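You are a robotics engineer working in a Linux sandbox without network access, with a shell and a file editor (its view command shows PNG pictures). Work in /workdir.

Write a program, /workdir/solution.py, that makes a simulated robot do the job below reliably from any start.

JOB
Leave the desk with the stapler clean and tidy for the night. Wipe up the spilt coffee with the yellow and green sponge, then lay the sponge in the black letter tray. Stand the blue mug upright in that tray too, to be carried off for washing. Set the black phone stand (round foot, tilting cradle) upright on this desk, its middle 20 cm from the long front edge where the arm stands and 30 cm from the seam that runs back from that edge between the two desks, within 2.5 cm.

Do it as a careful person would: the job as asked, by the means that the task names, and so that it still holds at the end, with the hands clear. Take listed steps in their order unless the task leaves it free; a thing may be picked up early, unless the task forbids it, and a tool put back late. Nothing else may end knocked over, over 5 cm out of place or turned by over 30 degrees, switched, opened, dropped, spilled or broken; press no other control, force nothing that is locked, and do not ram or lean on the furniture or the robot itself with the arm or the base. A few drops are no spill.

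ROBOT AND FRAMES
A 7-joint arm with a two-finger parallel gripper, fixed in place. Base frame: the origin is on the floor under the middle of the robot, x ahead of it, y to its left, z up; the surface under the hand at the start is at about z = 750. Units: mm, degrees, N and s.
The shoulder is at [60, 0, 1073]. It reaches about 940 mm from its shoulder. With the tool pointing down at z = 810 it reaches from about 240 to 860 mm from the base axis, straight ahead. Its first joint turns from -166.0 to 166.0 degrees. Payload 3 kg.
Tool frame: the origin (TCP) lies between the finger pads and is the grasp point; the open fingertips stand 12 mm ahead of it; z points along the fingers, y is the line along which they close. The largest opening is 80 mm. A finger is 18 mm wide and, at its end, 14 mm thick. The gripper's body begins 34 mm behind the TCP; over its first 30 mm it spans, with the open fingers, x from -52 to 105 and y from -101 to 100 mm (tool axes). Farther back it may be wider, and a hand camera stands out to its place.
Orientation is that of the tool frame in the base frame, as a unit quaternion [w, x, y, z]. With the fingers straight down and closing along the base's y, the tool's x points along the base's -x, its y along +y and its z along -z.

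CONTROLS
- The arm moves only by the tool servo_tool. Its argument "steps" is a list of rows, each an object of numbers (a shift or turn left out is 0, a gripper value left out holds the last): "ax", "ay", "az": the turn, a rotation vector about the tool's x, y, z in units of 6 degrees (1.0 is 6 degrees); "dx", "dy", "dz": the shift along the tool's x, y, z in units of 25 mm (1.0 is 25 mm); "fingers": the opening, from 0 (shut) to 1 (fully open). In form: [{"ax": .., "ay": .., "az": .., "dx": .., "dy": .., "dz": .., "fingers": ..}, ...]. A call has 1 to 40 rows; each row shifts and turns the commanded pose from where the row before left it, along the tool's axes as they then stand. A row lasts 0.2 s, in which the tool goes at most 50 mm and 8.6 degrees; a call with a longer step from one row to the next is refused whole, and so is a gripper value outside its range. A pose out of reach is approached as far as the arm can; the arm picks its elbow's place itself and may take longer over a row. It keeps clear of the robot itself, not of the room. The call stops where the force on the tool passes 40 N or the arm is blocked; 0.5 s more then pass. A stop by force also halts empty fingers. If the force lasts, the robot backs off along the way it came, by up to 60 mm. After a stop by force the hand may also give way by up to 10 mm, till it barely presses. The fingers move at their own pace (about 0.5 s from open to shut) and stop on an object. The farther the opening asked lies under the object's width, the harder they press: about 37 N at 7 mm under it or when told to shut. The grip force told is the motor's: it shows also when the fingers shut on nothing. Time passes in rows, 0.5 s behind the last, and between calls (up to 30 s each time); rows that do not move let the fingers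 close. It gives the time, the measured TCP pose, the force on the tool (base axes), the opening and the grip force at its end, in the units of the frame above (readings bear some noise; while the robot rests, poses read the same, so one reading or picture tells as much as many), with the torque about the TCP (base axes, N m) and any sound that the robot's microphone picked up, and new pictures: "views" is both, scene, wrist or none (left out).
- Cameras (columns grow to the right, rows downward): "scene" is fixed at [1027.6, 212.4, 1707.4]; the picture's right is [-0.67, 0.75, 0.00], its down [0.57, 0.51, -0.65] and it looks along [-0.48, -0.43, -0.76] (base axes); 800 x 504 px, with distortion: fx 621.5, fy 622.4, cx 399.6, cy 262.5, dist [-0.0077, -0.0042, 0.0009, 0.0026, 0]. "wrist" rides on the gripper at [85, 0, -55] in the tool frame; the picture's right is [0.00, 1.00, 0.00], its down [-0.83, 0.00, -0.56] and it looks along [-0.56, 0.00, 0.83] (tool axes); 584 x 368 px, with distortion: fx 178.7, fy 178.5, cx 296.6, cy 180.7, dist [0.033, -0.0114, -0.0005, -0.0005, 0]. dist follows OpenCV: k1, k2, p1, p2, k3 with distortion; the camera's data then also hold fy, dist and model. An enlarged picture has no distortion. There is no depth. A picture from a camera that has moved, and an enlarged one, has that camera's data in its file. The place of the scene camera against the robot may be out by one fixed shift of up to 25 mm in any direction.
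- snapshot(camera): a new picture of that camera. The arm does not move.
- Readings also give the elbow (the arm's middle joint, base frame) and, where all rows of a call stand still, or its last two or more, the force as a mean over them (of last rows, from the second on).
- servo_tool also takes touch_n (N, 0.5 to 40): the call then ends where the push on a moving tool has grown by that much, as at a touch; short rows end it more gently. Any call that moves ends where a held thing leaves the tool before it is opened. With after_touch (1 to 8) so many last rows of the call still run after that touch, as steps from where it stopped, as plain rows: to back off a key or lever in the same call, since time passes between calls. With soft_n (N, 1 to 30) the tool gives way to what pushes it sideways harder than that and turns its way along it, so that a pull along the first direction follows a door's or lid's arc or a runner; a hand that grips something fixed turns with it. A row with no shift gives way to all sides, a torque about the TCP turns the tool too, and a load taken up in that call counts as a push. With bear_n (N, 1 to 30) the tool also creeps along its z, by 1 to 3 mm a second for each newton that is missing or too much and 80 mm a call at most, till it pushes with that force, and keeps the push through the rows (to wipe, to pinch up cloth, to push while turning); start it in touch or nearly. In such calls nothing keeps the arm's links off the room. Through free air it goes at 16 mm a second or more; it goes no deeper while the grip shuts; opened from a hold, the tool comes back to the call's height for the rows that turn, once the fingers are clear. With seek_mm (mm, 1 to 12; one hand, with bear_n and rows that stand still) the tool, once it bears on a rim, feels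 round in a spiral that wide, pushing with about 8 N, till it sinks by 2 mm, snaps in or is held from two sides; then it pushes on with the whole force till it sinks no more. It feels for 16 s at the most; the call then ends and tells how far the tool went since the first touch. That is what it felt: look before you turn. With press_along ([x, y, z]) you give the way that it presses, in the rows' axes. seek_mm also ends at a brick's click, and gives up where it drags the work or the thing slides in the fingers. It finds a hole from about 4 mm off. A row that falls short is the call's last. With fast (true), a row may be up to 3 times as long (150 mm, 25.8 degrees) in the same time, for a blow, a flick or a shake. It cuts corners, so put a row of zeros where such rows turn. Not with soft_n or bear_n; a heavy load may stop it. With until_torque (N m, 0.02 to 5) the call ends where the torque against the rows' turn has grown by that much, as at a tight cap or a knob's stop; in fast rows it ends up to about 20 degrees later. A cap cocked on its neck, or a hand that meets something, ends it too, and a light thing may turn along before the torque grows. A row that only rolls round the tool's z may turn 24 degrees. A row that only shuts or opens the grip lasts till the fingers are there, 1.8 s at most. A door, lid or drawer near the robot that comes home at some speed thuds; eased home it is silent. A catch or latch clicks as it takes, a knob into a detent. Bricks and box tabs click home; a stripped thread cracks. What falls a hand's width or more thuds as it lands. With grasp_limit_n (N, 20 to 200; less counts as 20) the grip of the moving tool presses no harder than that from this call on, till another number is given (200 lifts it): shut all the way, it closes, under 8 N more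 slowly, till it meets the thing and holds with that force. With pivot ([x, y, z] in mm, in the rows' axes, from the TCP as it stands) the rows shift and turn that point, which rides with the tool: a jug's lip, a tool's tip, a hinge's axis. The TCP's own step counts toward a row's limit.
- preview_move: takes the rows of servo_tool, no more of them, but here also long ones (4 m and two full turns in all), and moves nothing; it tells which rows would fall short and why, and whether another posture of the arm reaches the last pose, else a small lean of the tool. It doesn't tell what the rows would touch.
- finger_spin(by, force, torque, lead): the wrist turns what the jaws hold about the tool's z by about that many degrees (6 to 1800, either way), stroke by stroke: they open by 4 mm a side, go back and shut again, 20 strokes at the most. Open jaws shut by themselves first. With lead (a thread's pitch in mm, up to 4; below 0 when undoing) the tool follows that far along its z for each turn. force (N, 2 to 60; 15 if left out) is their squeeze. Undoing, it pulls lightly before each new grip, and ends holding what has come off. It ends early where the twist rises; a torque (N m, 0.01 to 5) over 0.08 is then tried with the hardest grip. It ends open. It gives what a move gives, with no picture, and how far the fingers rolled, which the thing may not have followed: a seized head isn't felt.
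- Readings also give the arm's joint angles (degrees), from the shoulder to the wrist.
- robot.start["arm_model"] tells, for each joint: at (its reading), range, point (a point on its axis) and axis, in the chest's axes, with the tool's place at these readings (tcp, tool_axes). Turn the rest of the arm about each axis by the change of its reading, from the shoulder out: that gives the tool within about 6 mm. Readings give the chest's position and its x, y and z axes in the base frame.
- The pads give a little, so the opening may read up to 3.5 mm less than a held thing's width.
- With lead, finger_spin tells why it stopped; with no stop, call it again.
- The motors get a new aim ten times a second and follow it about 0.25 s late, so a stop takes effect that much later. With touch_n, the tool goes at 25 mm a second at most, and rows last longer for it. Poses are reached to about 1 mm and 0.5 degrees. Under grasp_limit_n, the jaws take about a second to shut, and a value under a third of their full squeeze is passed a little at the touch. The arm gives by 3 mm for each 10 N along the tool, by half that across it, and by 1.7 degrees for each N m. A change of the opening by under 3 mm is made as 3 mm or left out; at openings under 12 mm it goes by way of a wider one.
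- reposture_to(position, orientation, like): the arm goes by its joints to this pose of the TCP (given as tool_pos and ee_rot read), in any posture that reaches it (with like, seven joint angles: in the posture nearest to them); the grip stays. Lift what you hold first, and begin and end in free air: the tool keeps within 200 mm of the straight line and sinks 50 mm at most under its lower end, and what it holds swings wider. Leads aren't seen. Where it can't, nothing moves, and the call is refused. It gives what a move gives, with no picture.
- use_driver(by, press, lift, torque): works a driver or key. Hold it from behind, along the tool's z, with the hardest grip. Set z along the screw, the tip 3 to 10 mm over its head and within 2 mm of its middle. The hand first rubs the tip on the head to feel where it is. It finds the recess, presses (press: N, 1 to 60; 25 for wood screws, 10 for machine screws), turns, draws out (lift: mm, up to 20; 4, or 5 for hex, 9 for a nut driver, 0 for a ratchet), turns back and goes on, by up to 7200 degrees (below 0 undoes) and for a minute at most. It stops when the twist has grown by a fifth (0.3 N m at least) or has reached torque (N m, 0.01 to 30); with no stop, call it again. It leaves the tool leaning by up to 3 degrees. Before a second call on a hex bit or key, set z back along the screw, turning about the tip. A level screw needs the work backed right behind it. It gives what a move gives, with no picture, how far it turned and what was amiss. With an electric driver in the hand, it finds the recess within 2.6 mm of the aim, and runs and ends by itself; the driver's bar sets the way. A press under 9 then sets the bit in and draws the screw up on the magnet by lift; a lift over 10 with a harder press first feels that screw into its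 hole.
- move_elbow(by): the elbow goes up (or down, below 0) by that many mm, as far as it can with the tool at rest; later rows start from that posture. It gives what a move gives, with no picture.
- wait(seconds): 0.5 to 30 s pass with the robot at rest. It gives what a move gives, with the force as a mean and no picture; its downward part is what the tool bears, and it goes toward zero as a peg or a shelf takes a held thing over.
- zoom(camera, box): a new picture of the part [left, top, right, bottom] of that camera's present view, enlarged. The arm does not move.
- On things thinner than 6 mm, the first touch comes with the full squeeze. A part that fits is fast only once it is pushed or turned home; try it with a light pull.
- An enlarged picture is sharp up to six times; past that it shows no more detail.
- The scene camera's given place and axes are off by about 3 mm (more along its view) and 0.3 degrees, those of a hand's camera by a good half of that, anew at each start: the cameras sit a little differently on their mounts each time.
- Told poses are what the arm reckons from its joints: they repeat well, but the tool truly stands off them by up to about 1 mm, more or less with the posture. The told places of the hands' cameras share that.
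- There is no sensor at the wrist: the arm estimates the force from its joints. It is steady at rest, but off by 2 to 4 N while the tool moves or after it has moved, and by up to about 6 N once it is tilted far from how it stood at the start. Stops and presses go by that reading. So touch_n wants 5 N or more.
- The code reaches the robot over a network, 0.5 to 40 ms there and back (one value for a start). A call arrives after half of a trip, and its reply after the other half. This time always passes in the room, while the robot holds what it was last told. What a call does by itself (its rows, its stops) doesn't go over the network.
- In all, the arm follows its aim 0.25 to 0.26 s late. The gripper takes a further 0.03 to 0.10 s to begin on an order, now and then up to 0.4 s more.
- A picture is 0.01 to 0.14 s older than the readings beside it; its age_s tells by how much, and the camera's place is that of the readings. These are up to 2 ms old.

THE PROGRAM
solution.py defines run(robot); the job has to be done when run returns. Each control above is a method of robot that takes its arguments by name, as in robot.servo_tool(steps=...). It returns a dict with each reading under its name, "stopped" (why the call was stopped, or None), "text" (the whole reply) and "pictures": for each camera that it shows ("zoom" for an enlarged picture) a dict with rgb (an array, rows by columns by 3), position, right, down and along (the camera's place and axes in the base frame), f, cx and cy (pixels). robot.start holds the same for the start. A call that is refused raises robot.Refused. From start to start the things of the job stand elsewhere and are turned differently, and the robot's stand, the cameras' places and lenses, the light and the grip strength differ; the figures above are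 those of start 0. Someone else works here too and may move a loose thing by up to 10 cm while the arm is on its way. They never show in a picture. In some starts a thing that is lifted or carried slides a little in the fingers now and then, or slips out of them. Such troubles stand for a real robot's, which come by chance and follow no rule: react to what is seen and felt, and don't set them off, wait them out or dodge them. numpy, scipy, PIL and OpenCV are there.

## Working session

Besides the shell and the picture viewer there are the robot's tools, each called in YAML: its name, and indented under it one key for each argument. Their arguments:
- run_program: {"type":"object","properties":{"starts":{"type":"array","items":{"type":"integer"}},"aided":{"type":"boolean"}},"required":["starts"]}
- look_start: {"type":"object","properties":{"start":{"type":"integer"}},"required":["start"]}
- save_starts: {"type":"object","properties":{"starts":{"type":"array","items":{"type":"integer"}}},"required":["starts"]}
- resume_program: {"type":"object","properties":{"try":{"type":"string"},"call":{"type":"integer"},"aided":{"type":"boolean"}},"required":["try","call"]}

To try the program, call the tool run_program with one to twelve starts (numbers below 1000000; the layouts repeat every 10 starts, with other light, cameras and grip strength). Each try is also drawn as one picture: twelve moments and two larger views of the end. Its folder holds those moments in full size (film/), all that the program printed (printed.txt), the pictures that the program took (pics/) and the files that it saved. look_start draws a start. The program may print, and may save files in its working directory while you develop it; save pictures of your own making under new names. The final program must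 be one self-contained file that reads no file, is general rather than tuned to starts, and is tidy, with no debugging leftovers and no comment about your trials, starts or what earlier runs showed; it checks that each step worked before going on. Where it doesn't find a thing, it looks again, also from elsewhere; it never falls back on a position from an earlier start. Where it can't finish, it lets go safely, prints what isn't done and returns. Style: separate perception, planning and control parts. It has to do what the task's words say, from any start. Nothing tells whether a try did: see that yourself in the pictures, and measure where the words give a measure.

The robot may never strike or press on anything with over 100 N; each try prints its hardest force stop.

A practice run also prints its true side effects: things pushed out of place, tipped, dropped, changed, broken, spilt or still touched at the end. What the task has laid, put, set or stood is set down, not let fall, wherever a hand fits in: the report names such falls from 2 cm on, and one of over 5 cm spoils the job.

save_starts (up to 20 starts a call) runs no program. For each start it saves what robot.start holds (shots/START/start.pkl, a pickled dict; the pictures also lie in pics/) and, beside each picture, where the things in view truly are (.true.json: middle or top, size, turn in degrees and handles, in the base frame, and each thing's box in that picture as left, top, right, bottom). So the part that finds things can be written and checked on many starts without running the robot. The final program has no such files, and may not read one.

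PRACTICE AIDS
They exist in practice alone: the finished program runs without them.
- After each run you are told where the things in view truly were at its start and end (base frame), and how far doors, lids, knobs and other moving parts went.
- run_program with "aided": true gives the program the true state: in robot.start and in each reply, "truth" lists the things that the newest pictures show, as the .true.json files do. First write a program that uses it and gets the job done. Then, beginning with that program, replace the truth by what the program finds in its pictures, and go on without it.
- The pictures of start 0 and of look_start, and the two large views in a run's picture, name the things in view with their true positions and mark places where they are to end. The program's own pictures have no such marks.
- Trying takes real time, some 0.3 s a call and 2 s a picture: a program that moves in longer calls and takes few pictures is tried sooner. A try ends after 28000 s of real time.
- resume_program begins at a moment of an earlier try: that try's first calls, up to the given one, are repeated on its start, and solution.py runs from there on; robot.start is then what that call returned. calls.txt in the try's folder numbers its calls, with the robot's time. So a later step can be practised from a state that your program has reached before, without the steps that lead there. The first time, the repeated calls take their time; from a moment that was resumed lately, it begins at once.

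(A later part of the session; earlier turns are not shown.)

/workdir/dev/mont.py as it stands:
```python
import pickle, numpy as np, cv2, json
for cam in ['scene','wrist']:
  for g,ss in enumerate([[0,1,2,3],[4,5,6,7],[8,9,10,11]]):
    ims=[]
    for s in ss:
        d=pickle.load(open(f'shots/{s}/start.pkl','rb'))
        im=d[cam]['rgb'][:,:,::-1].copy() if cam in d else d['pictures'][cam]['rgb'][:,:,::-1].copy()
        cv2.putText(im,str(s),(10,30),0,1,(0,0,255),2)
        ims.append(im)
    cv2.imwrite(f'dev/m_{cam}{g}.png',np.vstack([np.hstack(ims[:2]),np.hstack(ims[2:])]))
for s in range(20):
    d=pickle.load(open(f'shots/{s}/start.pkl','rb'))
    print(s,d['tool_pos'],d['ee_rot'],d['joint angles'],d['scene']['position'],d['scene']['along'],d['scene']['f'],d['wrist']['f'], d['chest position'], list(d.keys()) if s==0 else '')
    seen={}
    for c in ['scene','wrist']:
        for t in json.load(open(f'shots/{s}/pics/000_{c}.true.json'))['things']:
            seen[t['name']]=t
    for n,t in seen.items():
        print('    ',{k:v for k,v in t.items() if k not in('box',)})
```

```bash
cd /workdir; sed -i "s/d\['scene'\]/d['pictures']['scene']/g; s/d\['wrist'\]/d['pictures']['wrist']/g" dev/mont.py; python3 dev/mont.py
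```

```text
0 [372.3, -57.6, 1080.2] [0.001, 0.0, 1.0, -0.001] [0.7, -44.0, -9.9, 156.0, -7.6, 67.7, -3.7] [1027.6  212.4 1707.4] [-0.4815 -0.43   -0.7637] 621.5 178.7 [-0.0, -0.0, 1073.1] ['stopped', 'text', 'clock', 'tool_pos', 'ee_rot', 'wrist_force', 'ft_torque', 'width', 'finger_force', 'joint angles', 'elbow', 'chest position', 'chest axes', 'pictures', 'arm_model']
     {'name': 'sponge', 'centre': [383.0, -403.0, 766.0], 'corners': [[429.0, -375.0, 753.0], [340.0, -371.0, 767.0], [337.0, -431.0, 753.0], [426.0, -435.0, 753.0]], 'top_z': 782.0}
     {'name': 'letter tray', 'top': [501.0, -749.0, 754.0], 'size': [240.0, 330.0], 'yaw': 90.0}
     {'name': 'mug', 'centre': [758.0, -439.0, 797.0], 'size': [116.0, 78.0, 95.0], 'yaw': -64.0, 'tilt': 0, 'foot_top_z': [750.0, 845.0], 'handles': [[781.0, -488.0, 805.0]]}
     {'name': 'phone stand', 'centre': [861.0, -157.0, 760.0], 'size': [57.0, 57.0, 21.0], 'yaw': -178.0, 'tilt': 0, 'foot_top_z': [750.0, 771.0]}
     {'name': 'front right desk', 'top': [590.0, -400.0, 750.0], 'size': [1160.0, 560.0], 'yaw': -90.0}
1 [148.4, 504.3, 1099.9] [0.0, 0.0, 1.0, -0.001] [79.2, -7.2, 0.8, 122.6, 0.1, 64.8, 80.0] [ 959.9  -62.8 1746.7] [-0.3827  0.5126 -0.7686] 646.8 178.7 [-0.1, 0.1, 1073.1] 
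     {'name': 'sponge', 'centre': [307.0, 377.0, 766.0], 'corners': [[292.0, 429.0, 753.0], [253.0, 383.0, 753.0], [321.0, 325.0, 767.0], [361.0, 371.0, 753.0]], 'top_z': 782.0}
     {'name': 'letter tray', 'top': [782.0, 436.0, 754.0], 'size': [240.0, 330.0], 'yaw': 105.0}
     {'name': 'mug', 'centre': [473.0, 735.0, 797.0], 'size': [116.0, 78.0, 95.0], 'yaw': -83.0, 'tilt': 0, 'foot_top_z': [750.0, 845.0], 'handles': [[480.0, 682.0, 805.0]]}
     {'name': 'phone stand', 'centre': [259.0, 863.0, 760.0], 'size': [57.0, 57.0, 21.0], 'yaw': 117.0, 'tilt': 0, 'foot_top_z': [750.0, 771.0]}
     {'name': 'front right desk', 'top': [450.0, 590.0, 750.0], 'size': [1160.0, 560.0], 'yaw': 0.0}
     {'name': 'stapler arm', 'centre': [176.0, 786.0, 792.0], 'handles': [[210.0, 792.0, 800.0]], 'moves': 'turns', 'axis': [-0.17, 0.99, 0.0], 'pivot': [127.0, 778.0, 770.0], 'now': 0.0, 'shut_open': [0.0, 7.0]}
     {'name': 'staple magazine', 'centre': [173.0, 786.0, 771.0], 'moves': 'turns', 'axis': [-0.17, 0.99, 0.0], 'pivot': [127.0, 778.0, 770.0], 'now': -0.0, 'shut_open': [0.0, 6.0]}
     {'name': 'stapler', 'centre': [174.0, 786.0, 763.0], 'size': [117.0, 32.0, 26.0], 'yaw': 10.0, 'tilt': 0, 'foot_top_z': [750.0, 776.0]}
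2 [558.3, 9.2, 1011.8] [0.0, 0.001, 1.0, 0.0] [0.9, -4.2, 0.2, 132.8, 0.0, 51.4, 1.1] [   75.9 -1297.   1479.8] [ 0.4318  0.7136 -0.5516] 658.9 178.7 [-0.1, -0.2, 1073.0] 
     {'name': 'sponge', 'centre': [363.0, -295.0, 766.0], 'corners': [[397.0, -253.0, 753.0], [338.0, -247.0, 753.0], [329.0, -337.0, 767.0], [388.0, -343.0, 753.0]], 'top_z': 782.0}
     {'name': 'letter tray', 'top': [368.0, -584.0, 754.0], 'size': [240.0, 330.0], 'yaw': 172.0}
     {'name': 'mug', 'centre': [716.0, -421.0, 797.0], 'size': [116.0, 78.0, 95.0], 'yaw': 165.0, 'tilt': 0, 'foot_top_z': [750.0, 845.0], 'handles': [[664.0, -407.0, 805.0]]}
     {'name': 'phone stand', 'centre': [809.0, -201.0, 760.0], 'size': [57.0, 57.0, 21.0], 'yaw': -14.0, 'tilt': 0, 'foot_top_z': [750.0, 771.0]}
     {'name': 'front right desk', 'top': [540.0, -400.0, 750.0], 'size': [1160.0, 560.0], 'yaw': -90.0}
     {'name': 'stapler arm', 'centre': [736.0, -126.0, 792.0], 'handles': [[742.0, -160.0, 800.0]], 'moves': 'turns', 'axis': [0.99, 0.16, 0.0], 'pivot': [728.0, -78.0, 770.0], 'now': 0.0, 'shut_open': [0.0, 7.0]}
     {'name': 'staple magazine', 'centre': [736.0, -123.0, 771.0], 'moves': 'turns', 'axis': [0.99, 0.16, 0.0], 'pivot': [728.0, -78.0, 770.0], 'now': -0.0, 'shut_open': [0.0, 6.0]}
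     {'name': 'stapler', 'centre': [736.0, -124.0, 763.0], 'size': [117.0, 32.0, 26.0], 'yaw': -81.0, 'tilt': 0, 'foot_top_z': [750.0, 776.0]}
     {'name': 'ball head thumb screw', 'centre': [796.0, -61.0, 768.0], 'handles': [[796.0, -59.0, 768.0]], 'moves': 'turns', 'axis': [0.0, -1.0, 0.0], 'pivot': [796.0, -69.0, 768.0], 'now': 0.0, 'shut_open': [0.0, 180.0]}
     {'name': 'camera ball head', 'centre': [793.0, -89.0, 767.0], 'size': [35.0, 63.0, 35.0], 'yaw': -90.0, 'tilt': 0, 'foot_top_z': [750.0, 785.0]}
     {'name': 'ball head camera plate', 'centre': [817.0, -108.0, 767.0], 'moves': 'turns', 'axis': [0.0, 0.0, 1.0], 'pivot': [817.0, -89.0, 767.0], 'now': -0.0, 'shut_open': [0.0, 120.0]}
     {'name': 'phone stand cradle', 'centre': [808.0, -196.0, 787.0], 'handles': [[811.0, -192.0, 808.0]], 'moves': 'turns', 'axis': [-0.97, 0.24, 0.0], 'pivot': [809.0, -201.0, 770.0], 'now': 0.0, 'shut_open': [0.0, 50.0]}
3 [453.1, 172.6, 997.5] [-0.001, 0.0, 1.0, 0.0] [23.5, -14.5, 0.2, 146.4, 0.1, 48.2, 23.6] [1189.6  730.4 1717.7] [-0.5372 -0.1551 -0.8291] 419.5 178.7 [-0.0, -0.0, 1073.1] 
     {'name': 'sponge', 'centre': [452.0, 367.0, 766.0], 'corners': [[462.0, 420.0, 753.0], [399.0, 356.0, 767.0], [442.0, 314.0, 753.0], [505.0, 378.0, 753.0]], 'top_z': 782.0}
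     {'name': 'letter tray', 'top': [713.0, 505.0, 754.0], 'size': [240.0, 330.0], 'yaw': -162.0}
     {'name': 'mug', 'centre': [402.0, 788.0, 797.0], 'size': [116.0, 78.0, 95.0], 'yaw': -145.0, 'tilt': 0, 'foot_top_z': [750.0, 845.0], 'handles': [[358.0, 757.0, 805.0]]}
     {'name': 'phone stand', 'centre': [250.0, 818.0, 760.0], 'size': [57.0, 57.0, 21.0], 'yaw': -57.0, 'tilt': 0, 'foot_top_z': [750.0, 771.0]}
     {'name': 'front right desk', 'top': [450.0, 540.0, 750.0], 'size': [1160.0, 560.0], 'yaw': 0.0}
     {'name': 'front right office chair backrest', 'centre': [453.0, 75.0, 623.0], 'handles': [[454.0, -47.0, 838.0]], 'moves': 'turns', 'axis': [1.0, 0.01, 0.0], 'pivot': [449.0, 330.0, 376.0], 'now': -0.0, 'shut_open': [0.0, 2.0]}
4 [109.6, -393.0, 1016.5] [0.0, 0.001, 1.0, 0.0] [-81.6, -22.5, -1.2, 150.7, -0.6, 51.8, -82.3] [ -364.5 -1458.8  1644.5] [ 0.5748  0.6387 -0.5115] 696.3 178.7 [0.1, 0.0, 1073.0] 
     {'name': 'sponge', 'centre': [353.0, -289.0, 766.0], 'corners': [[399.0, -317.0, 753.0], [396.0, -257.0, 753.0], [307.0, -261.0, 779.0], [310.0, -321.0, 753.0]], 'top_z': 782.0}
     {'name': 'letter tray', 'top': [504.0, -770.0, 754.0], 'size': [240.0, 330.0], 'yaw': 85.0}
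     {'name': 'mug', 'centre': [553.0, -523.0, 797.0], 'size': [116.0, 78.0, 95.0], 'yaw': 36.0, 'tilt': 0, 'foot_top_z': [750.0, 845.0], 'handles': [[596.0, -492.0, 805.0]]}
     {'name': 'phone stand', 'centre': [764.0, -214.0, 760.0], 'size': [57.0, 57.0, 21.0], 'yaw': -155.0, 'tilt': 0, 'foot_top_z': [750.0, 771.0]}
     {'name': 'front right desk', 'top': [490.0, -450.0, 750.0], 'size': [1160.0, 560.0], 'yaw': -90.0}
     {'name': 'front right office chair backrest', 'centre': [25.0, -453.0, 623.0], 'handles': [[-97.0, -454.0, 838.0]], 'moves': 'turns', 'axis': [0.01, -1.0, 0.0], 'pivot': [280.0, -449.0, 376.0], 'now': -0.0, 'shut_open': [0.0, 2.0]}
5 [368.1, 421.9, 1079.0] [0.0, 0.0, 1.0, 0.0] [53.4, -4.6, 0.4, 122.8, 0.0, 61.9, 53.8] [1342.8  163.3 1635.9] [-0.6274  0.3337 -0.7035] 662.0 178.7 [-0.0, 0.0, 1072.9] 
     {'name': 'sponge', 'centre': [479.0, 297.0, 766.0], 'corners': [[442.0, 336.0, 779.0], [429.0, 278.0, 767.0], [516.0, 258.0, 753.0], [529.0, 316.0, 767.0]], 'top_z': 782.0}
     {'name': 'letter tray', 'top': [827.0, 420.0, 754.0], 'size': [240.0, 330.0], 'yaw': 35.0}
     {'name': 'mug', 'centre': [483.0, 725.0, 797.0], 'size': [116.0, 78.0, 95.0], 'yaw': -54.0, 'tilt': 0, 'foot_top_z': [750.0, 845.0], 'handles': [[515.0, 682.0, 805.0]]}
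     {'name': 'phone stand', 'centre': [321.0, 828.0, 760.0], 'size': [57.0, 57.0, 21.0], 'yaw': 180.0, 'tilt': 0, 'foot_top_z': [750.0, 771.0]}
     {'name': 'front right desk', 'top': [550.0, 540.0, 750.0], 'size': [1160.0, 560.0], 'yaw': 0.0}
     {'name': 'stapler arm', 'centre': [276.0, 736.0, 792.0], 'handles': [[310.0, 742.0, 800.0]], 'moves': 'turns', 'axis': [-0.17, 0.99, 0.0], 'pivot': [227.0, 728.0, 770.0], 'now': 0.0, 'shut_open': [0.0, 7.0]}
     {'name': 'staple magazine', 'centre': [273.0, 736.0, 771.0], 'moves': 'turns', 'axis': [-0.17, 0.99, 0.0], 'pivot': [227.0, 728.0, 770.0], 'now': -0.0, 'shut_open': [0.0, 6.0]}
6 [230.3, 333.5, 1026.7] [0.0, 0.001, 1.0, 0.002] [61.9, -27.7, 1.1, 153.5, 0.7, 54.0, 62.5] [1166.3  197.8 1724.4] [-0.5579  0.3519 -0.7516] 687.3 178.7 [0.1, 0.0, 1072.9] 
     {'name': 'sponge', 'centre': [202.0, 611.0, 766.0], 'corners': [[205.0, 665.0, 753.0], [151.0, 593.0, 753.0], [199.0, 557.0, 767.0], [253.0, 629.0, 779.0]], 'top_z': 782.0}
     {'name': 'letter tray', 'top': [737.0, 490.0, 754.0], 'size': [240.0, 330.0], 'yaw': 103.0}
     {'name': 'mug', 'centre': [388.0, 786.0, 797.0], 'size': [116.0, 78.0, 95.0], 'yaw': 70.0, 'tilt': 0, 'foot_top_z': [750.0, 845.0], 'handles': [[406.0, 836.0, 805.0]]}
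     {'name': 'phone stand', 'centre': [210.0, 865.0, 761.0], 'size': [57.0, 57.0, 21.0], 'yaw': 15.0, 'tilt': 1, 'foot_top_z': [750.0, 772.0]}
     {'name': 'front right desk', 'top': [450.0, 590.0, 750.0], 'size': [1160.0, 560.0], 'yaw': 0.0}
7 [394.8, 91.6, 1088.4] [-0.001, 0.0, 1.0, 0.0] [16.3, -37.2, -0.9, 150.9, -0.6, 66.4, 15.9] [1279.   636.5 1718.3] [-0.5581 -0.1212 -0.8209] 428.7 178.7 [-0.1, -0.1, 1073.0] 
     {'name': 'sponge', 'centre': [277.0, 520.0, 766.0], 'corners': [[293.0, 572.0, 753.0], [223.0, 515.0, 767.0], [261.0, 468.0, 753.0], [331.0, 525.0, 753.0]], 'top_z': 782.0}
     {'name': 'letter tray', 'top': [764.0, 513.0, 754.0], 'size': [240.0, 330.0], 'yaw': -127.0}
     {'name': 'mug', 'centre': [427.0, 695.0, 797.0], 'size': [116.0, 78.0, 95.0], 'yaw': 26.0, 'tilt': 0, 'foot_top_z': [750.0, 845.0], 'handles': [[475.0, 718.0, 805.0]]}
     {'name': 'phone stand', 'centre': [291.0, 804.0, 760.0], 'size': [57.0, 57.0, 21.0], 'yaw': 9.0, 'tilt': 0, 'foot_top_z': [750.0, 771.0]}
     {'name': 'front right desk', 'top': [500.0, 540.0, 750.0], 'size': [1160.0, 560.0], 'yaw': 0.0}
8 [427.2, -230.2, 1026.1] [0.0, 0.0, 1.0, 0.0] [13.6, -22.9, -44.3, 143.0, -19.3, 55.4, -17.1] [   24.2 -1221.6  1626. ] [ 0.4174  0.6118 -0.672 ] 651.4 178.7 [-0.1, 0.1, 1073.0] 
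     {'name': 'sponge', 'centre': [286.0, -315.0, 766.0], 'corners': [[315.0, -360.0, 767.0], [316.0, -271.0, 779.0], [257.0, -270.0, 753.0], [256.0, -359.0, 753.0]], 'top_z': 782.0}
     {'name': 'letter tray', 'top': [385.0, -646.0, 754.0], 'size': [240.0, 330.0], 'yaw': -130.0}
     {'name': 'mug', 'centre': [715.0, -403.0, 797.0], 'size': [116.0, 78.0, 95.0], 'yaw': 35.0, 'tilt': 0, 'foot_top_z': [750.0, 845.0], 'handles': [[759.0, -372.0, 805.0]]}
     {'name': 'phone stand', 'centre': [768.0, -239.0, 760.0], 'size': [57.0, 57.0, 21.0], 'yaw': 53.0, 'tilt': 0, 'foot_top_z': [750.0, 771.0]}
     {'name': 'front right desk', 'top': [490.0, -450.0, 750.0], 'size': [1160.0, 560.0], 'yaw': -90.0}
     {'name': 'stapler arm', 'centre': [686.0, -176.0, 792.0], 'handles': [[692.0, -210.0, 800.0]], 'moves': 'turns', 'axis': [0.99, 0.17, 0.0], 'pivot': [678.0, -127.0, 770.0], 'now': 0.0, 'shut_open': [0.0, 7.0]}
     {'name': 'staple magazine', 'centre': [686.0, -173.0, 771.0], 'moves': 'turns', 'axis': [0.99, 0.17, 0.0], 'pivot': [678.0, -127.0, 770.0], 'now': -0.0, 'shut_open': [0.0, 6.0]}
     {'name': 'stapler', 'centre': [686.0, -174.0, 763.0], 'size': [117.0, 32.0, 26.0], 'yaw': -80.0, 'tilt': 0, 'foot_top_z': [750.0, 776.0]}
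     {'name': 'phone stand cradle', 'centre': [763.0, -238.0, 787.0], 'handles': [[761.0, -234.0, 808.0]], 'moves': 'turns', 'axis': [-0.6, -0.8, 0.0], 'pivot': [768.0, -239.0, 770.0], 'now': 0.0, 'shut_open': [0.0, 50.0]}
     {'name': 'camera ball head', 'centre': [743.0, -139.0, 767.0], 'size': [35.0, 63.0, 35.0], 'yaw': -90.0, 'tilt': 0, 'foot_top_z': [750.0, 785.0]}
     {'name': 'ball head thumb screw', 'centre': [746.0, -110.0, 768.0], 'handles': [[746.0, -109.0, 768.0]], 'moves': 'turns', 'axis': [0.0, -1.0, 0.0], 'pivot': [746.0, -119.0, 768.0], 'now': 0.0, 'shut_open': [0.0, 180.0]}
     {'name': 'ball head camera plate', 'centre': [767.0, -158.0, 767.0], 'moves': 'turns', 'axis': [0.0, 0.0, 1.0], 'pivot': [767.0, -139.0, 767.0], 'now': -0.0, 'shut_open': [0.0, 120.0]}
9 [428.1, -316.5, 1000.7] [0.0, 0.0, 1.0, 0.0] [-38.1, -5.4, -2.6, 136.0, -0.3, 49.4, -40.4] [ -120.4 -1119.6  1636.5] [ 0.5351  0.5161 -0.6688] 659.0 178.7 [-0.0, -0.2, 1073.0] 
     {'name': 'sponge', 'centre': [269.0, -418.0, 766.0], 'corners': [[323.0, -419.0, 753.0], [291.0, -369.0, 753.0], [215.0, -417.0, 779.0], [247.0, -467.0, 753.0]], 'top_z': 782.0}
     {'name': 'letter tray', 'top': [464.0, -814.0, 754.0], 'size': [240.0, 330.0], 'yaw': -48.0}
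     {'name': 'mug', 'centre': [578.0, -495.0, 797.0], 'size': [116.0, 78.0, 95.0], 'yaw': 0.0, 'tilt': 0, 'foot_top_z': [750.0, 845.0], 'handles': [[632.0, -495.0, 805.0]]}
     {'name': 'phone stand', 'centre': [754.0, -241.0, 760.0], 'size': [57.0, 57.0, 21.0], 'yaw': -81.0, 'tilt': 0, 'foot_top_z': [750.0, 771.0]}
     {'name': 'front right desk', 'top': [490.0, -450.0, 750.0], 'size': [1160.0, 560.0], 'yaw': -90.0}
     {'name': 'stapler arm', 'centre': [686.0, -176.0, 792.0], 'handles': [[692.0, -210.0, 800.0]], 'moves': 'turns', 'axis': [0.99, 0.17, 0.0], 'pivot': [678.0, -127.0, 770.0], 'now': 0.0, 'shut_open': [0.0, 7.0]}
     {'name': 'staple magazine', 'centre': [686.0, -173.0, 771.0], 'moves': 'turns', 'axis': [0.99, 0.17, 0.0], 'pivot': [678.0, -127.0, 770.0], 'now': -0.0, 'shut_open': [0.0, 6.0]}
     {'name': 'stapler', 'centre': [686.0, -174.0, 763.0], 'size': [117.0, 32.0, 26.0], 'yaw': -80.0, 'tilt': 0, 'foot_top_z': [750.0, 776.0]}
     {'name': 'phone stand cradle', 'centre': [758.0, -238.0, 787.0], 'handles': [[762.0, -239.0, 808.0]], 'moves': 'turns', 'axis': [-0.16, 0.99, 0.0], 'pivot': [754.0, -241.0, 770.0], 'now': 0.0, 'shut_open': [0.0, 50.0]}
     {'name': 'camera ball head', 'centre': [743.0, -139.0, 767.0], 'size': [35.0, 63.0, 35.0], 'yaw': -90.0, 'tilt': 0, 'foot_top_z': [750.0, 785.0]}
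     {'name': 'ball head camera plate', 'centre': [767.0, -158.0, 767.0], 'moves': 'turns', 'axis': [0.0, 0.0, 1.0], 'pivot': [767.0, -139.0, 767.0], 'now': -0.0, 'shut_open': [0.0, 120.0]}
10 [528.9, 59.3, 1003.5] [0.0, 0.0, 1.0, 0.0] [6.9, -7.7, 0.3, 138.2, 0.0, 49.5, 7.2] [  813.  -1140.3  1709.2] [-0.1926  0.5313 -0.825 ] 417.6 178.7 [0.3, -0.0, 1072.9] 
     {'name': 'sponge', 'centre': [383.0, -403.0, 766.0], 'corners': [[429.0, -375.0, 753.0], [340.0, -371.0, 767.0], [337.0, -431.0, 753.0], [427.0, -435.0, 753.0]], 'top_z': 782.0}
     {'name': 'letter tray', 'top': [501.0, -749.0, 754.0], 'size': [240.0, 330.0], 'yaw': 90.0}
     {'name': 'mug', 'centre': [758.0, -439.0, 797.0], 'size': [116.0, 78.0, 95.0], 'yaw': -64.0, 'tilt': 0, 'foot_top_z': [750.0, 845.0], 'handles': [[781.0, -487.0, 805.0]]}
     {'name': 'phone stand', 'centre': [861.0, -157.0, 760.0], 'size': [57.0, 57.0, 21.0], 'yaw': -178.0, 'tilt': 0, 'foot_top_z': [750.0, 771.0]}
     {'name': 'front right desk', 'top': [590.0, -400.0, 750.0], 'size': [1160.0, 560.0], 'yaw': -90.0}
     {'name': 'stapler arm', 'centre': [786.0, -126.0, 792.0], 'handles': [[792.0, -160.0, 800.0]], 'moves': 'turns', 'axis': [0.99, 0.17, 0.0], 'pivot': [778.0, -77.0, 770.0], 'now': 0.0, 'shut_open': [0.0, 7.0]}
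     {'name': 'staple magazine', 'centre': [786.0, -123.0, 771.0], 'moves': 'turns', 'axis': [0.99, 0.17, 0.0], 'pivot': [778.0, -77.0, 770.0], 'now': -0.0, 'shut_open': [0.0, 6.0]}
     {'name': 'stapler', 'centre': [786.0, -124.0, 763.0], 'size': [117.0, 32.0, 26.0], 'yaw': -80.0, 'tilt': 0, 'foot_top_z': [750.0, 776.0]}
     {'name': 'ball head thumb screw', 'centre': [846.0, -60.0, 768.0], 'handles': [[846.0, -59.0, 768.0]], 'moves': 'turns', 'axis': [0.0, -1.0, 0.0], 'pivot': [846.0, -69.0, 768.0], 'now': 0.0, 'shut_open': [0.0, 180.0]}
     {'name': 'camera ball head', 'centre': [843.0, -89.0, 767.0], 'size': [35.0, 63.0, 35.0], 'yaw': -90.0, 'tilt': 0, 'foot_top_z': [750.0, 785.0]}
     {'name': 'ball head camera plate', 'centre': [867.0, -108.0, 767.0], 'moves': 'turns', 'axis': [0.0, 0.0, 1.0], 'pivot': [867.0, -89.0, 767.0], 'now': -0.0, 'shut_open': [0.0, 120.0]}
11 [400.2, 274.0, 994.8] [0.0, 0.0, 1.0, 0.0] [38.1, -13.0, 0.8, 145.3, 0.3, 47.7, 38.6] [1338.6  830.6 1527.3] [-0.6665 -0.2301 -0.7091] 445.8 178.7 [0.2, 0.0, 1073.1] 
     {'name': 'sponge', 'centre': [307.0, 377.0, 766.0], 'corners': [[292.0, 429.0, 753.0], [253.0, 383.0, 753.0], [321.0, 325.0, 767.0], [361.0, 371.0, 753.0]], 'top_z': 782.0}
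     {'name': 'letter tray', 'top': [782.0, 436.0, 754.0], 'size': [240.0, 330.0], 'yaw': 105.0}
     {'name': 'mug', 'centre': [473.0, 735.0, 797.0], 'size': [116.0, 78.0, 95.0], 'yaw': -83.0, 'tilt': 0, 'foot_top_z': [750.0, 845.0], 'handles': [[480.0, 682.0, 805.0]]}
     {'name': 'phone stand', 'centre': [259.0, 863.0, 760.0], 'size': [57.0, 57.0, 21.0], 'yaw': 117.0, 'tilt': 0, 'foot_top_z': [750.0, 771.0]}
     {'name': 'front right desk', 'top': [450.0, 590.0, 750.0], 'size': [1160.0, 560.0], 'yaw': 0.0}
     {'name': 'front right office chair backrest', 'centre': [453.0, 125.0, 623.0], 'handles': [[454.0, 3.0, 838.0]], 'moves': 'turns', 'axis': [1.0, 0.01, 0.0], 'pivot': [449.0, 380.0, 376.0], 'now': -0.0, 'shut_open': [0.0, 2.0]}
12 [426.8, -163.8, 1008.4] [0.0, 0.0, 1.0, 0.0] [-2.1, -22.2, -22.0, 150.2, -10.5, 51.0, -16.0] [   -4.3 -1037.1  1720.5] [ 0.467   0.4902 -0.7359] 662.9 178.7 [-0.2, 0.0, 1072.9] 
     {'name': 'sponge', 'centre': [363.0, -295.0, 766.0], 'corners': [[397.0, -253.0, 753.0], [338.0, -247.0, 753.0], [329.0, -336.0, 767.0], [388.0, -343.0, 753.0]], 'top_z': 782.0}
     {'name': 'letter tray', 'top': [368.0, -584.0, 754.0], 'size': [240.0, 330.0], 'yaw': 172.0}
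     {'name': 'mug', 'centre': [716.0, -421.0, 797.0], 'size': [116.0, 78.0, 95.0], 'yaw': 165.0, 'tilt': 0, 'foot_top_z': [750.0, 845.0], 'handles': [[664.0, -407.0, 805.0]]}
     {'name': 'phone stand', 'centre': [809.0, -201.0, 760.0], 'size': [57.0, 57.0, 21.0], 'yaw': -14.0, 'tilt': 0, 'foot_top_z': [750.0, 771.0]}
     {'name': 'front right desk', 'top': [540.0, -400.0, 750.0], 'size': [1160.0, 560.0], 'yaw': -90.0}
     {'name': 'stapler arm', 'centre': [736.0, -126.0, 792.0], 'handles': [[742.0, -160.0, 800.0]], 'moves': 'turns', 'axis': [0.99, 0.17, 0.0], 'pivot': [728.0, -77.0, 770.0], 'now': 0.0, 'shut_open': [0.0, 7.0]}
     {'name': 'staple magazine', 'centre': [736.0, -123.0, 771.0], 'moves': 'turns', 'axis': [0.99, 0.17, 0.0], 'pivot': [728.0, -77.0, 770.0], 'now': -0.0, 'shut_open': [0.0, 6.0]}
     {'name': 'stapler', 'centre': [736.0, -124.0, 763.0], 'size': [117.0, 32.0, 26.0], 'yaw': -80.0, 'tilt': 0, 'foot_top_z': [750.0, 776.0]}
     {'name': 'camera ball head', 'centre': [793.0, -89.0, 767.0], 'size': [35.0, 63.0, 35.0], 'yaw': -90.0, 'tilt': 0, 'foot_top_z': [750.0, 785.0]}
     {'name': 'phone stand cradle', 'centre': [808.0, -196.0, 787.0], 'handles': [[811.0, -192.0, 808.0]], 'moves': 'turns', 'axis': [-0.97, 0.24, 0.0], 'pivot': [809.0, -201.0, 770.0], 'now': 0.0, 'shut_open': [0.0, 50.0]}
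13 [205.0, 493.6, 1060.5] [0.0, 0.0, 1.0, 0.0] [72.6, -5.0, 1.1, 126.0, 0.1, 58.9, 73.6] [1118.8  404.9 1813.9] [-0.5019  0.1089 -0.8581] 521.1 178.7 [-0.0, 0.0, 1072.8] 
     {'name': 'sponge', 'centre': [452.0, 367.0, 766.0], 'corners': [[462.0, 420.0, 753.0], [399.0, 356.0, 767.0], [442.0, 314.0, 753.0], [505.0, 378.0, 753.0]], 'top_z': 782.0}
     {'name': 'letter tray', 'top': [713.0, 505.0, 754.0], 'size': [240.0, 330.0], 'yaw': -162.0}
     {'name': 'mug', 'centre': [402.0, 788.0, 797.0], 'size': [116.0, 78.0, 95.0], 'yaw': -145.0, 'tilt': 0, 'foot_top_z': [750.0, 845.0], 'handles': [[358.0, 757.0, 805.0]]}
     {'name': 'phone stand', 'centre': [250.0, 818.0, 760.0], 'size': [57.0, 57.0, 21.0], 'yaw': -57.0, 'tilt': 0, 'foot_top_z': [750.0, 771.0]}
     {'name': 'front right desk', 'top': [450.0, 540.0, 750.0], 'size': [1160.0, 560.0], 'yaw': 0.0}
     {'name': 'stapler arm', 'centre': [176.0, 736.0, 792.0], 'handles': [[210.0, 742.0, 800.0]], 'moves': 'turns', 'axis': [-0.17, 0.99, 0.0], 'pivot': [127.0, 728.0, 770.0], 'now': 0.0, 'shut_open': [0.0, 7.0]}
     {'name': 'staple magazine', 'centre': [173.0, 736.0, 771.0], 'moves': 'turns', 'axis': [-0.17, 0.99, 0.0], 'pivot': [127.0, 728.0, 770.0], 'now': -0.0, 'shut_open': [0.0, 6.0]}
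     {'name': 'stapler', 'centre': [174.0, 736.0, 763.0], 'size': [117.0, 32.0, 26.0], 'yaw': 10.0, 'tilt': 0, 'foot_top_z': [750.0, 776.0]}
     {'name': 'camera ball head', 'centre': [139.0, 793.0, 767.0], 'size': [35.0, 63.0, 35.0], 'yaw': 0.0, 'tilt': 0, 'foot_top_z': [750.0, 785.0]}
     {'name': 'phone stand cradle', 'centre': [253.0, 822.0, 787.0], 'handles': [[258.0, 823.0, 808.0]], 'moves': 'turns', 'axis': [-0.54, 0.84, 0.0], 'pivot': [250.0, 818.0, 770.0], 'now': 0.0, 'shut_open': [0.0, 50.0]}
     {'name': 'ball head thumb screw', 'centre': [110.0, 796.0, 768.0], 'handles': [[109.0, 796.0, 768.0]], 'moves': 'turns', 'axis': [1.0, 0.0, 0.0], 'pivot': [119.0, 796.0, 768.0], 'now': 0.0, 'shut_open': [0.0, 180.0]}
     {'name': 'ball head camera plate', 'centre': [158.0, 817.0, 767.0], 'moves': 'turns', 'axis': [0.0, 0.0, 1.0], 'pivot': [139.0, 817.0, 767.0], 'now': -0.0, 'shut_open': [0.0, 120.0]}
14 [99.8, -408.1, 1052.1] [0.001, 0.002, 1.0, 0.001] [-83.2, -22.7, -1.2, 145.3, -0.5, 57.5, -83.9] [ 877.5  232.3 1678.3] [-0.3988 -0.5408 -0.7406] 659.2 178.7 [0.1, -0.1, 1072.9] 
     {'name': 'sponge', 'centre': [353.0, -289.0, 766.0], 'corners': [[399.0, -317.0, 753.0], [396.0, -257.0, 753.0], [307.0, -261.0, 779.0], [310.0, -321.0, 753.0]], 'top_z': 782.0}
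     {'name': 'letter tray', 'top': [504.0, -770.0, 754.0], 'size': [240.0, 330.0], 'yaw': 85.0}
     {'name': 'mug', 'centre': [553.0, -523.0, 797.0], 'size': [116.0, 78.0, 95.0], 'yaw': 36.0, 'tilt': 0, 'foot_top_z': [750.0, 845.0], 'handles': [[596.0, -491.0, 805.0]]}
     {'name': 'phone stand', 'centre': [764.0, -214.0, 760.0], 'size': [57.0, 57.0, 21.0], 'yaw': -155.0, 'tilt': 0, 'foot_top_z': [750.0, 771.0]}
     {'name': 'front right desk', 'top': [490.0, -450.0, 750.0], 'size': [1160.0, 560.0], 'yaw': -90.0}
     {'name': 'front right office chair backrest', 'centre': [25.0, -453.0, 623.0], 'handles': [[-97.0, -454.0, 838.0]], 'moves': 'turns', 'axis': [0.01, -1.0, 0.0], 'pivot': [280.0, -449.0, 376.0], 'now': -0.0, 'shut_open': [0.0, 2.0]}
15 [280.1, 416.6, 1013.5] [0.0, 0.0, 1.0, 0.0] [61.9, -8.9, 0.3, 137.9, 0.1, 51.0, 62.1] [ 875.3 -348.4 1589.9] [-0.2825  0.7248 -0.6283] 643.8 178.7 [-0.1, 0.1, 1073.1] 
     {'name': 'sponge', 'centre': [479.0, 297.0, 766.0], 'corners': [[442.0, 336.0, 779.0], [429.0, 278.0, 767.0], [516.0, 258.0, 753.0], [529.0, 316.0, 767.0]], 'top_z': 782.0}
     {'name': 'letter tray', 'top': [827.0, 420.0, 754.0], 'size': [240.0, 330.0], 'yaw': 35.0}
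     {'name': 'mug', 'centre': [483.0, 725.0, 797.0], 'size': [116.0, 78.0, 95.0], 'yaw': -54.0, 'tilt': 0, 'foot_top_z': [750.0, 845.0], 'handles': [[515.0, 682.0, 805.0]]}
     {'name': 'phone stand', 'centre': [321.0, 828.0, 760.0], 'size': [57.0, 57.0, 21.0], 'yaw': 180.0, 'tilt': 0, 'foot_top_z': [750.0, 771.0]}
     {'name': 'front right desk', 'top': [550.0, 540.0, 750.0], 'size': [1160.0, 560.0], 'yaw': 0.0}
     {'name': 'stapler arm', 'centre': [276.0, 736.0, 792.0], 'handles': [[310.0, 742.0, 800.0]], 'moves': 'turns', 'axis': [-0.17, 0.99, 0.0], 'pivot': [227.0, 728.0, 770.0], 'now': 0.0, 'shut_open': [0.0, 7.0]}
     {'name': 'staple magazine', 'centre': [273.0, 736.0, 771.0], 'moves': 'turns', 'axis': [-0.17, 0.99, 0.0], 'pivot': [227.0, 728.0, 770.0], 'now': -0.0, 'shut_open': [0.0, 6.0]}
     {'name': 'stapler', 'centre': [274.0, 736.0, 763.0], 'size': [117.0, 32.0, 26.0], 'yaw': 10.0, 'tilt': 0, 'foot_top_z': [750.0, 776.0]}
     {'name': 'camera ball head', 'centre': [239.0, 793.0, 767.0], 'size': [35.0, 63.0, 35.0], 'yaw': 0.0, 'tilt': 0, 'foot_top_z': [750.0, 785.0]}
16 [377.5, 413.1, 1038.3] [0.0, 0.0, 1.0, 0.0] [52.0, -2.4, 0.4, 126.6, 0.0, 55.9, 52.4] [-341.   619.2 1708.6] [ 0.5993 -0.1086 -0.7931] 513.5 178.7 [0.1, 0.1, 1072.9] 
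     {'name': 'sponge', 'centre': [202.0, 611.0, 766.0], 'corners': [[205.0, 665.0, 753.0], [151.0, 593.0, 753.0], [199.0, 557.0, 767.0], [253.0, 629.0, 779.0]], 'top_z': 782.0}
     {'name': 'letter tray', 'top': [737.0, 490.0, 754.0], 'size': [240.0, 330.0], 'yaw': 103.0}
     {'name': 'mug', 'centre': [388.0, 786.0, 797.0], 'size': [116.0, 78.0, 95.0], 'yaw': 70.0, 'tilt': 0, 'foot_top_z': [750.0, 845.0], 'handles': [[406.0, 836.0, 805.0]]}
     {'name': 'phone stand', 'centre': [210.0, 865.0, 761.0], 'size': [57.0, 57.0, 21.0], 'yaw': 15.0, 'tilt': 1, 'foot_top_z': [750.0, 772.0]}
     {'name': 'front right desk', 'top': [450.0, 590.0, 750.0], 'size': [1160.0, 560.0], 'yaw': 0.0}
17 [219.3, 349.1, 1036.1] [0.0, 0.0, 1.0, 0.0] [64.2, -26.5, 1.3, 151.0, 0.7, 55.5, 64.9] [1314.1  498.5 1694.7] [-0.6049  0.0362 -0.7955] 503.9 178.7 [-0.0, -0.0, 1073.1] 
     {'name': 'sponge', 'centre': [277.0, 520.0, 766.0], 'corners': [[293.0, 572.0, 753.0], [223.0, 515.0, 767.0], [261.0, 468.0, 753.0], [331.0, 525.0, 753.0]], 'top_z': 782.0}
     {'name': 'letter tray', 'top': [764.0, 513.0, 754.0], 'size': [240.0, 330.0], 'yaw': -127.0}
     {'name': 'mug', 'centre': [427.0, 695.0, 797.0], 'size': [116.0, 78.0, 95.0], 'yaw': 26.0, 'tilt': 0, 'foot_top_z': [750.0, 845.0], 'handles': [[475.0, 718.0, 805.0]]}
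     {'name': 'phone stand', 'centre': [291.0, 804.0, 760.0], 'size': [57.0, 57.0, 21.0], 'yaw': 9.0, 'tilt': 0, 'foot_top_z': [750.0, 771.0]}
     {'name': 'front right desk', 'top': [500.0, 540.0, 750.0], 'size': [1160.0, 560.0], 'yaw': 0.0}
18 [294.2, -351.6, 1021.3] [0.0, 0.0, 1.0, 0.0] [-54.0, -18.0, -2.3, 145.9, -0.9, 52.2, -55.6] [  117.9 -1338.   1530. ] [ 0.3506  0.7044 -0.6172] 674.5 178.7 [0.1, 0.2, 1073.0] 
     {'name': 'sponge', 'centre': [286.0, -315.0, 766.0], 'corners': [[315.0, -360.0, 767.0], [316.0, -271.0, 779.0], [257.0, -270.0, 753.0], [256.0, -359.0, 753.0]], 'top_z': 782.0}
     {'name': 'letter tray', 'centre': [385.0, -646.0, 782.0], 'size': [255.0, 345.0, 65.0], 'yaw': -130.0, 'tilt': 0, 'foot_top_z': [750.0, 815.0]}
     {'name': 'mug', 'centre': [715.0, -403.0, 797.0], 'size': [116.0, 78.0, 95.0], 'yaw': 35.0, 'tilt': 0, 'foot_top_z': [750.0, 845.0], 'handles': [[759.0, -372.0, 805.0]]}
     {'name': 'phone stand', 'centre': [768.0, -239.0, 760.0], 'size': [57.0, 57.0, 21.0], 'yaw': 53.0, 'tilt': 0, 'foot_top_z': [750.0, 771.0]}
     {'name': 'front right desk', 'top': [490.0, -450.0, 750.0], 'size': [1160.0, 560.0], 'yaw': -90.0}
19 [522.3, -19.7, 1041.0] [0.0, 0.0, 1.0, 0.0] [-0.8, -12.5, -1.6, 137.3, -0.4, 55.2, -2.1] [  -75.6 -1095.3  1688.6] [ 0.5131  0.5128 -0.6883] 661.1 178.7 [0.1, 0.0, 1072.8] 
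     {'name': 'sponge', 'centre': [269.0, -418.0, 766.0], 'corners': [[323.0, -419.0, 753.0], [291.0, -369.0, 753.0], [215.0, -417.0, 779.0], [247.0, -467.0, 753.0]], 'top_z': 782.0}
     {'name': 'letter tray', 'top': [464.0, -814.0, 754.0], 'size': [240.0, 330.0], 'yaw': -48.0}
     {'name': 'mug', 'centre': [578.0, -495.0, 797.0], 'size': [116.0, 78.0, 95.0], 'yaw': 0.0, 'tilt': 0, 'foot_top_z': [750.0, 845.0], 'handles': [[632.0, -495.0, 805.0]]}
     {'name': 'phone stand', 'centre': [754.0, -241.0, 760.0], 'size': [57.0, 57.0, 21.0], 'yaw': -81.0, 'tilt': 0, 'foot_top_z': [750.0, 771.0]}
     {'name': 'front right desk', 'top': [490.0, -450.0, 750.0], 'size': [1160.0, 560.0], 'yaw': -90.0}
     {'name': 'stapler arm', 'centre': [686.0, -176.0, 792.0], 'handles': [[692.0, -210.0, 800.0]], 'moves': 'turns', 'axis': [0.99, 0.17, 0.0], 'pivot': [678.0, -127.0, 770.0], 'now': 0.0, 'shut_open': [0.0, 7.0]}
     {'name': 'staple magazine', 'centre': [686.0, -173.0, 771.0], 'moves': 'turns', 'axis': [0.99, 0.17, 0.0], 'pivot': [678.0, -127.0, 770.0], 'now': -0.0, 'shut_open': [0.0, 6.0]}
     {'name': 'stapler', 'centre': [686.0, -174.0, 763.0], 'size': [117.0, 32.0, 26.0], 'yaw': -80.0, 'tilt': 0, 'foot_top_z': [750.0, 776.0]}
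     {'name': 'ball head thumb screw', 'centre': [746.0, -110.0, 768.0], 'handles': [[746.0, -109.0, 768.0]], 'moves': 'turns', 'axis': [0.0, -1.0, 0.0], 'pivot': [746.0, -119.0, 768.0], 'now': 0.0, 'shut_open': [0.0, 180.0]}
     {'name': 'camera ball head', 'centre': [743.0, -139.0, 767.0], 'size': [35.0, 63.0, 35.0], 'yaw': -90.0, 'tilt': 0, 'foot_top_z': [750.0, 785.0]}
     {'name': 'ball head camera plate', 'centre': [767.0, -158.0, 767.0], 'moves': 'turns', 'axis': [0.0, 0.0, 1.0], 'pivot': [767.0, -139.0, 767.0], 'now': -0.0, 'shut_open': [0.0, 120.0]}
     {'name': 'phone stand cradle', 'centre': [758.0, -238.0, 787.0], 'handles': [[762.0, -239.0, 808.0]], 'moves': 'turns', 'axis': [-0.16, 0.99, 0.0], 'pivot': [754.0, -241.0, 770.0], 'now': 0.0, 'shut_open': [0.0, 50.0]}
```

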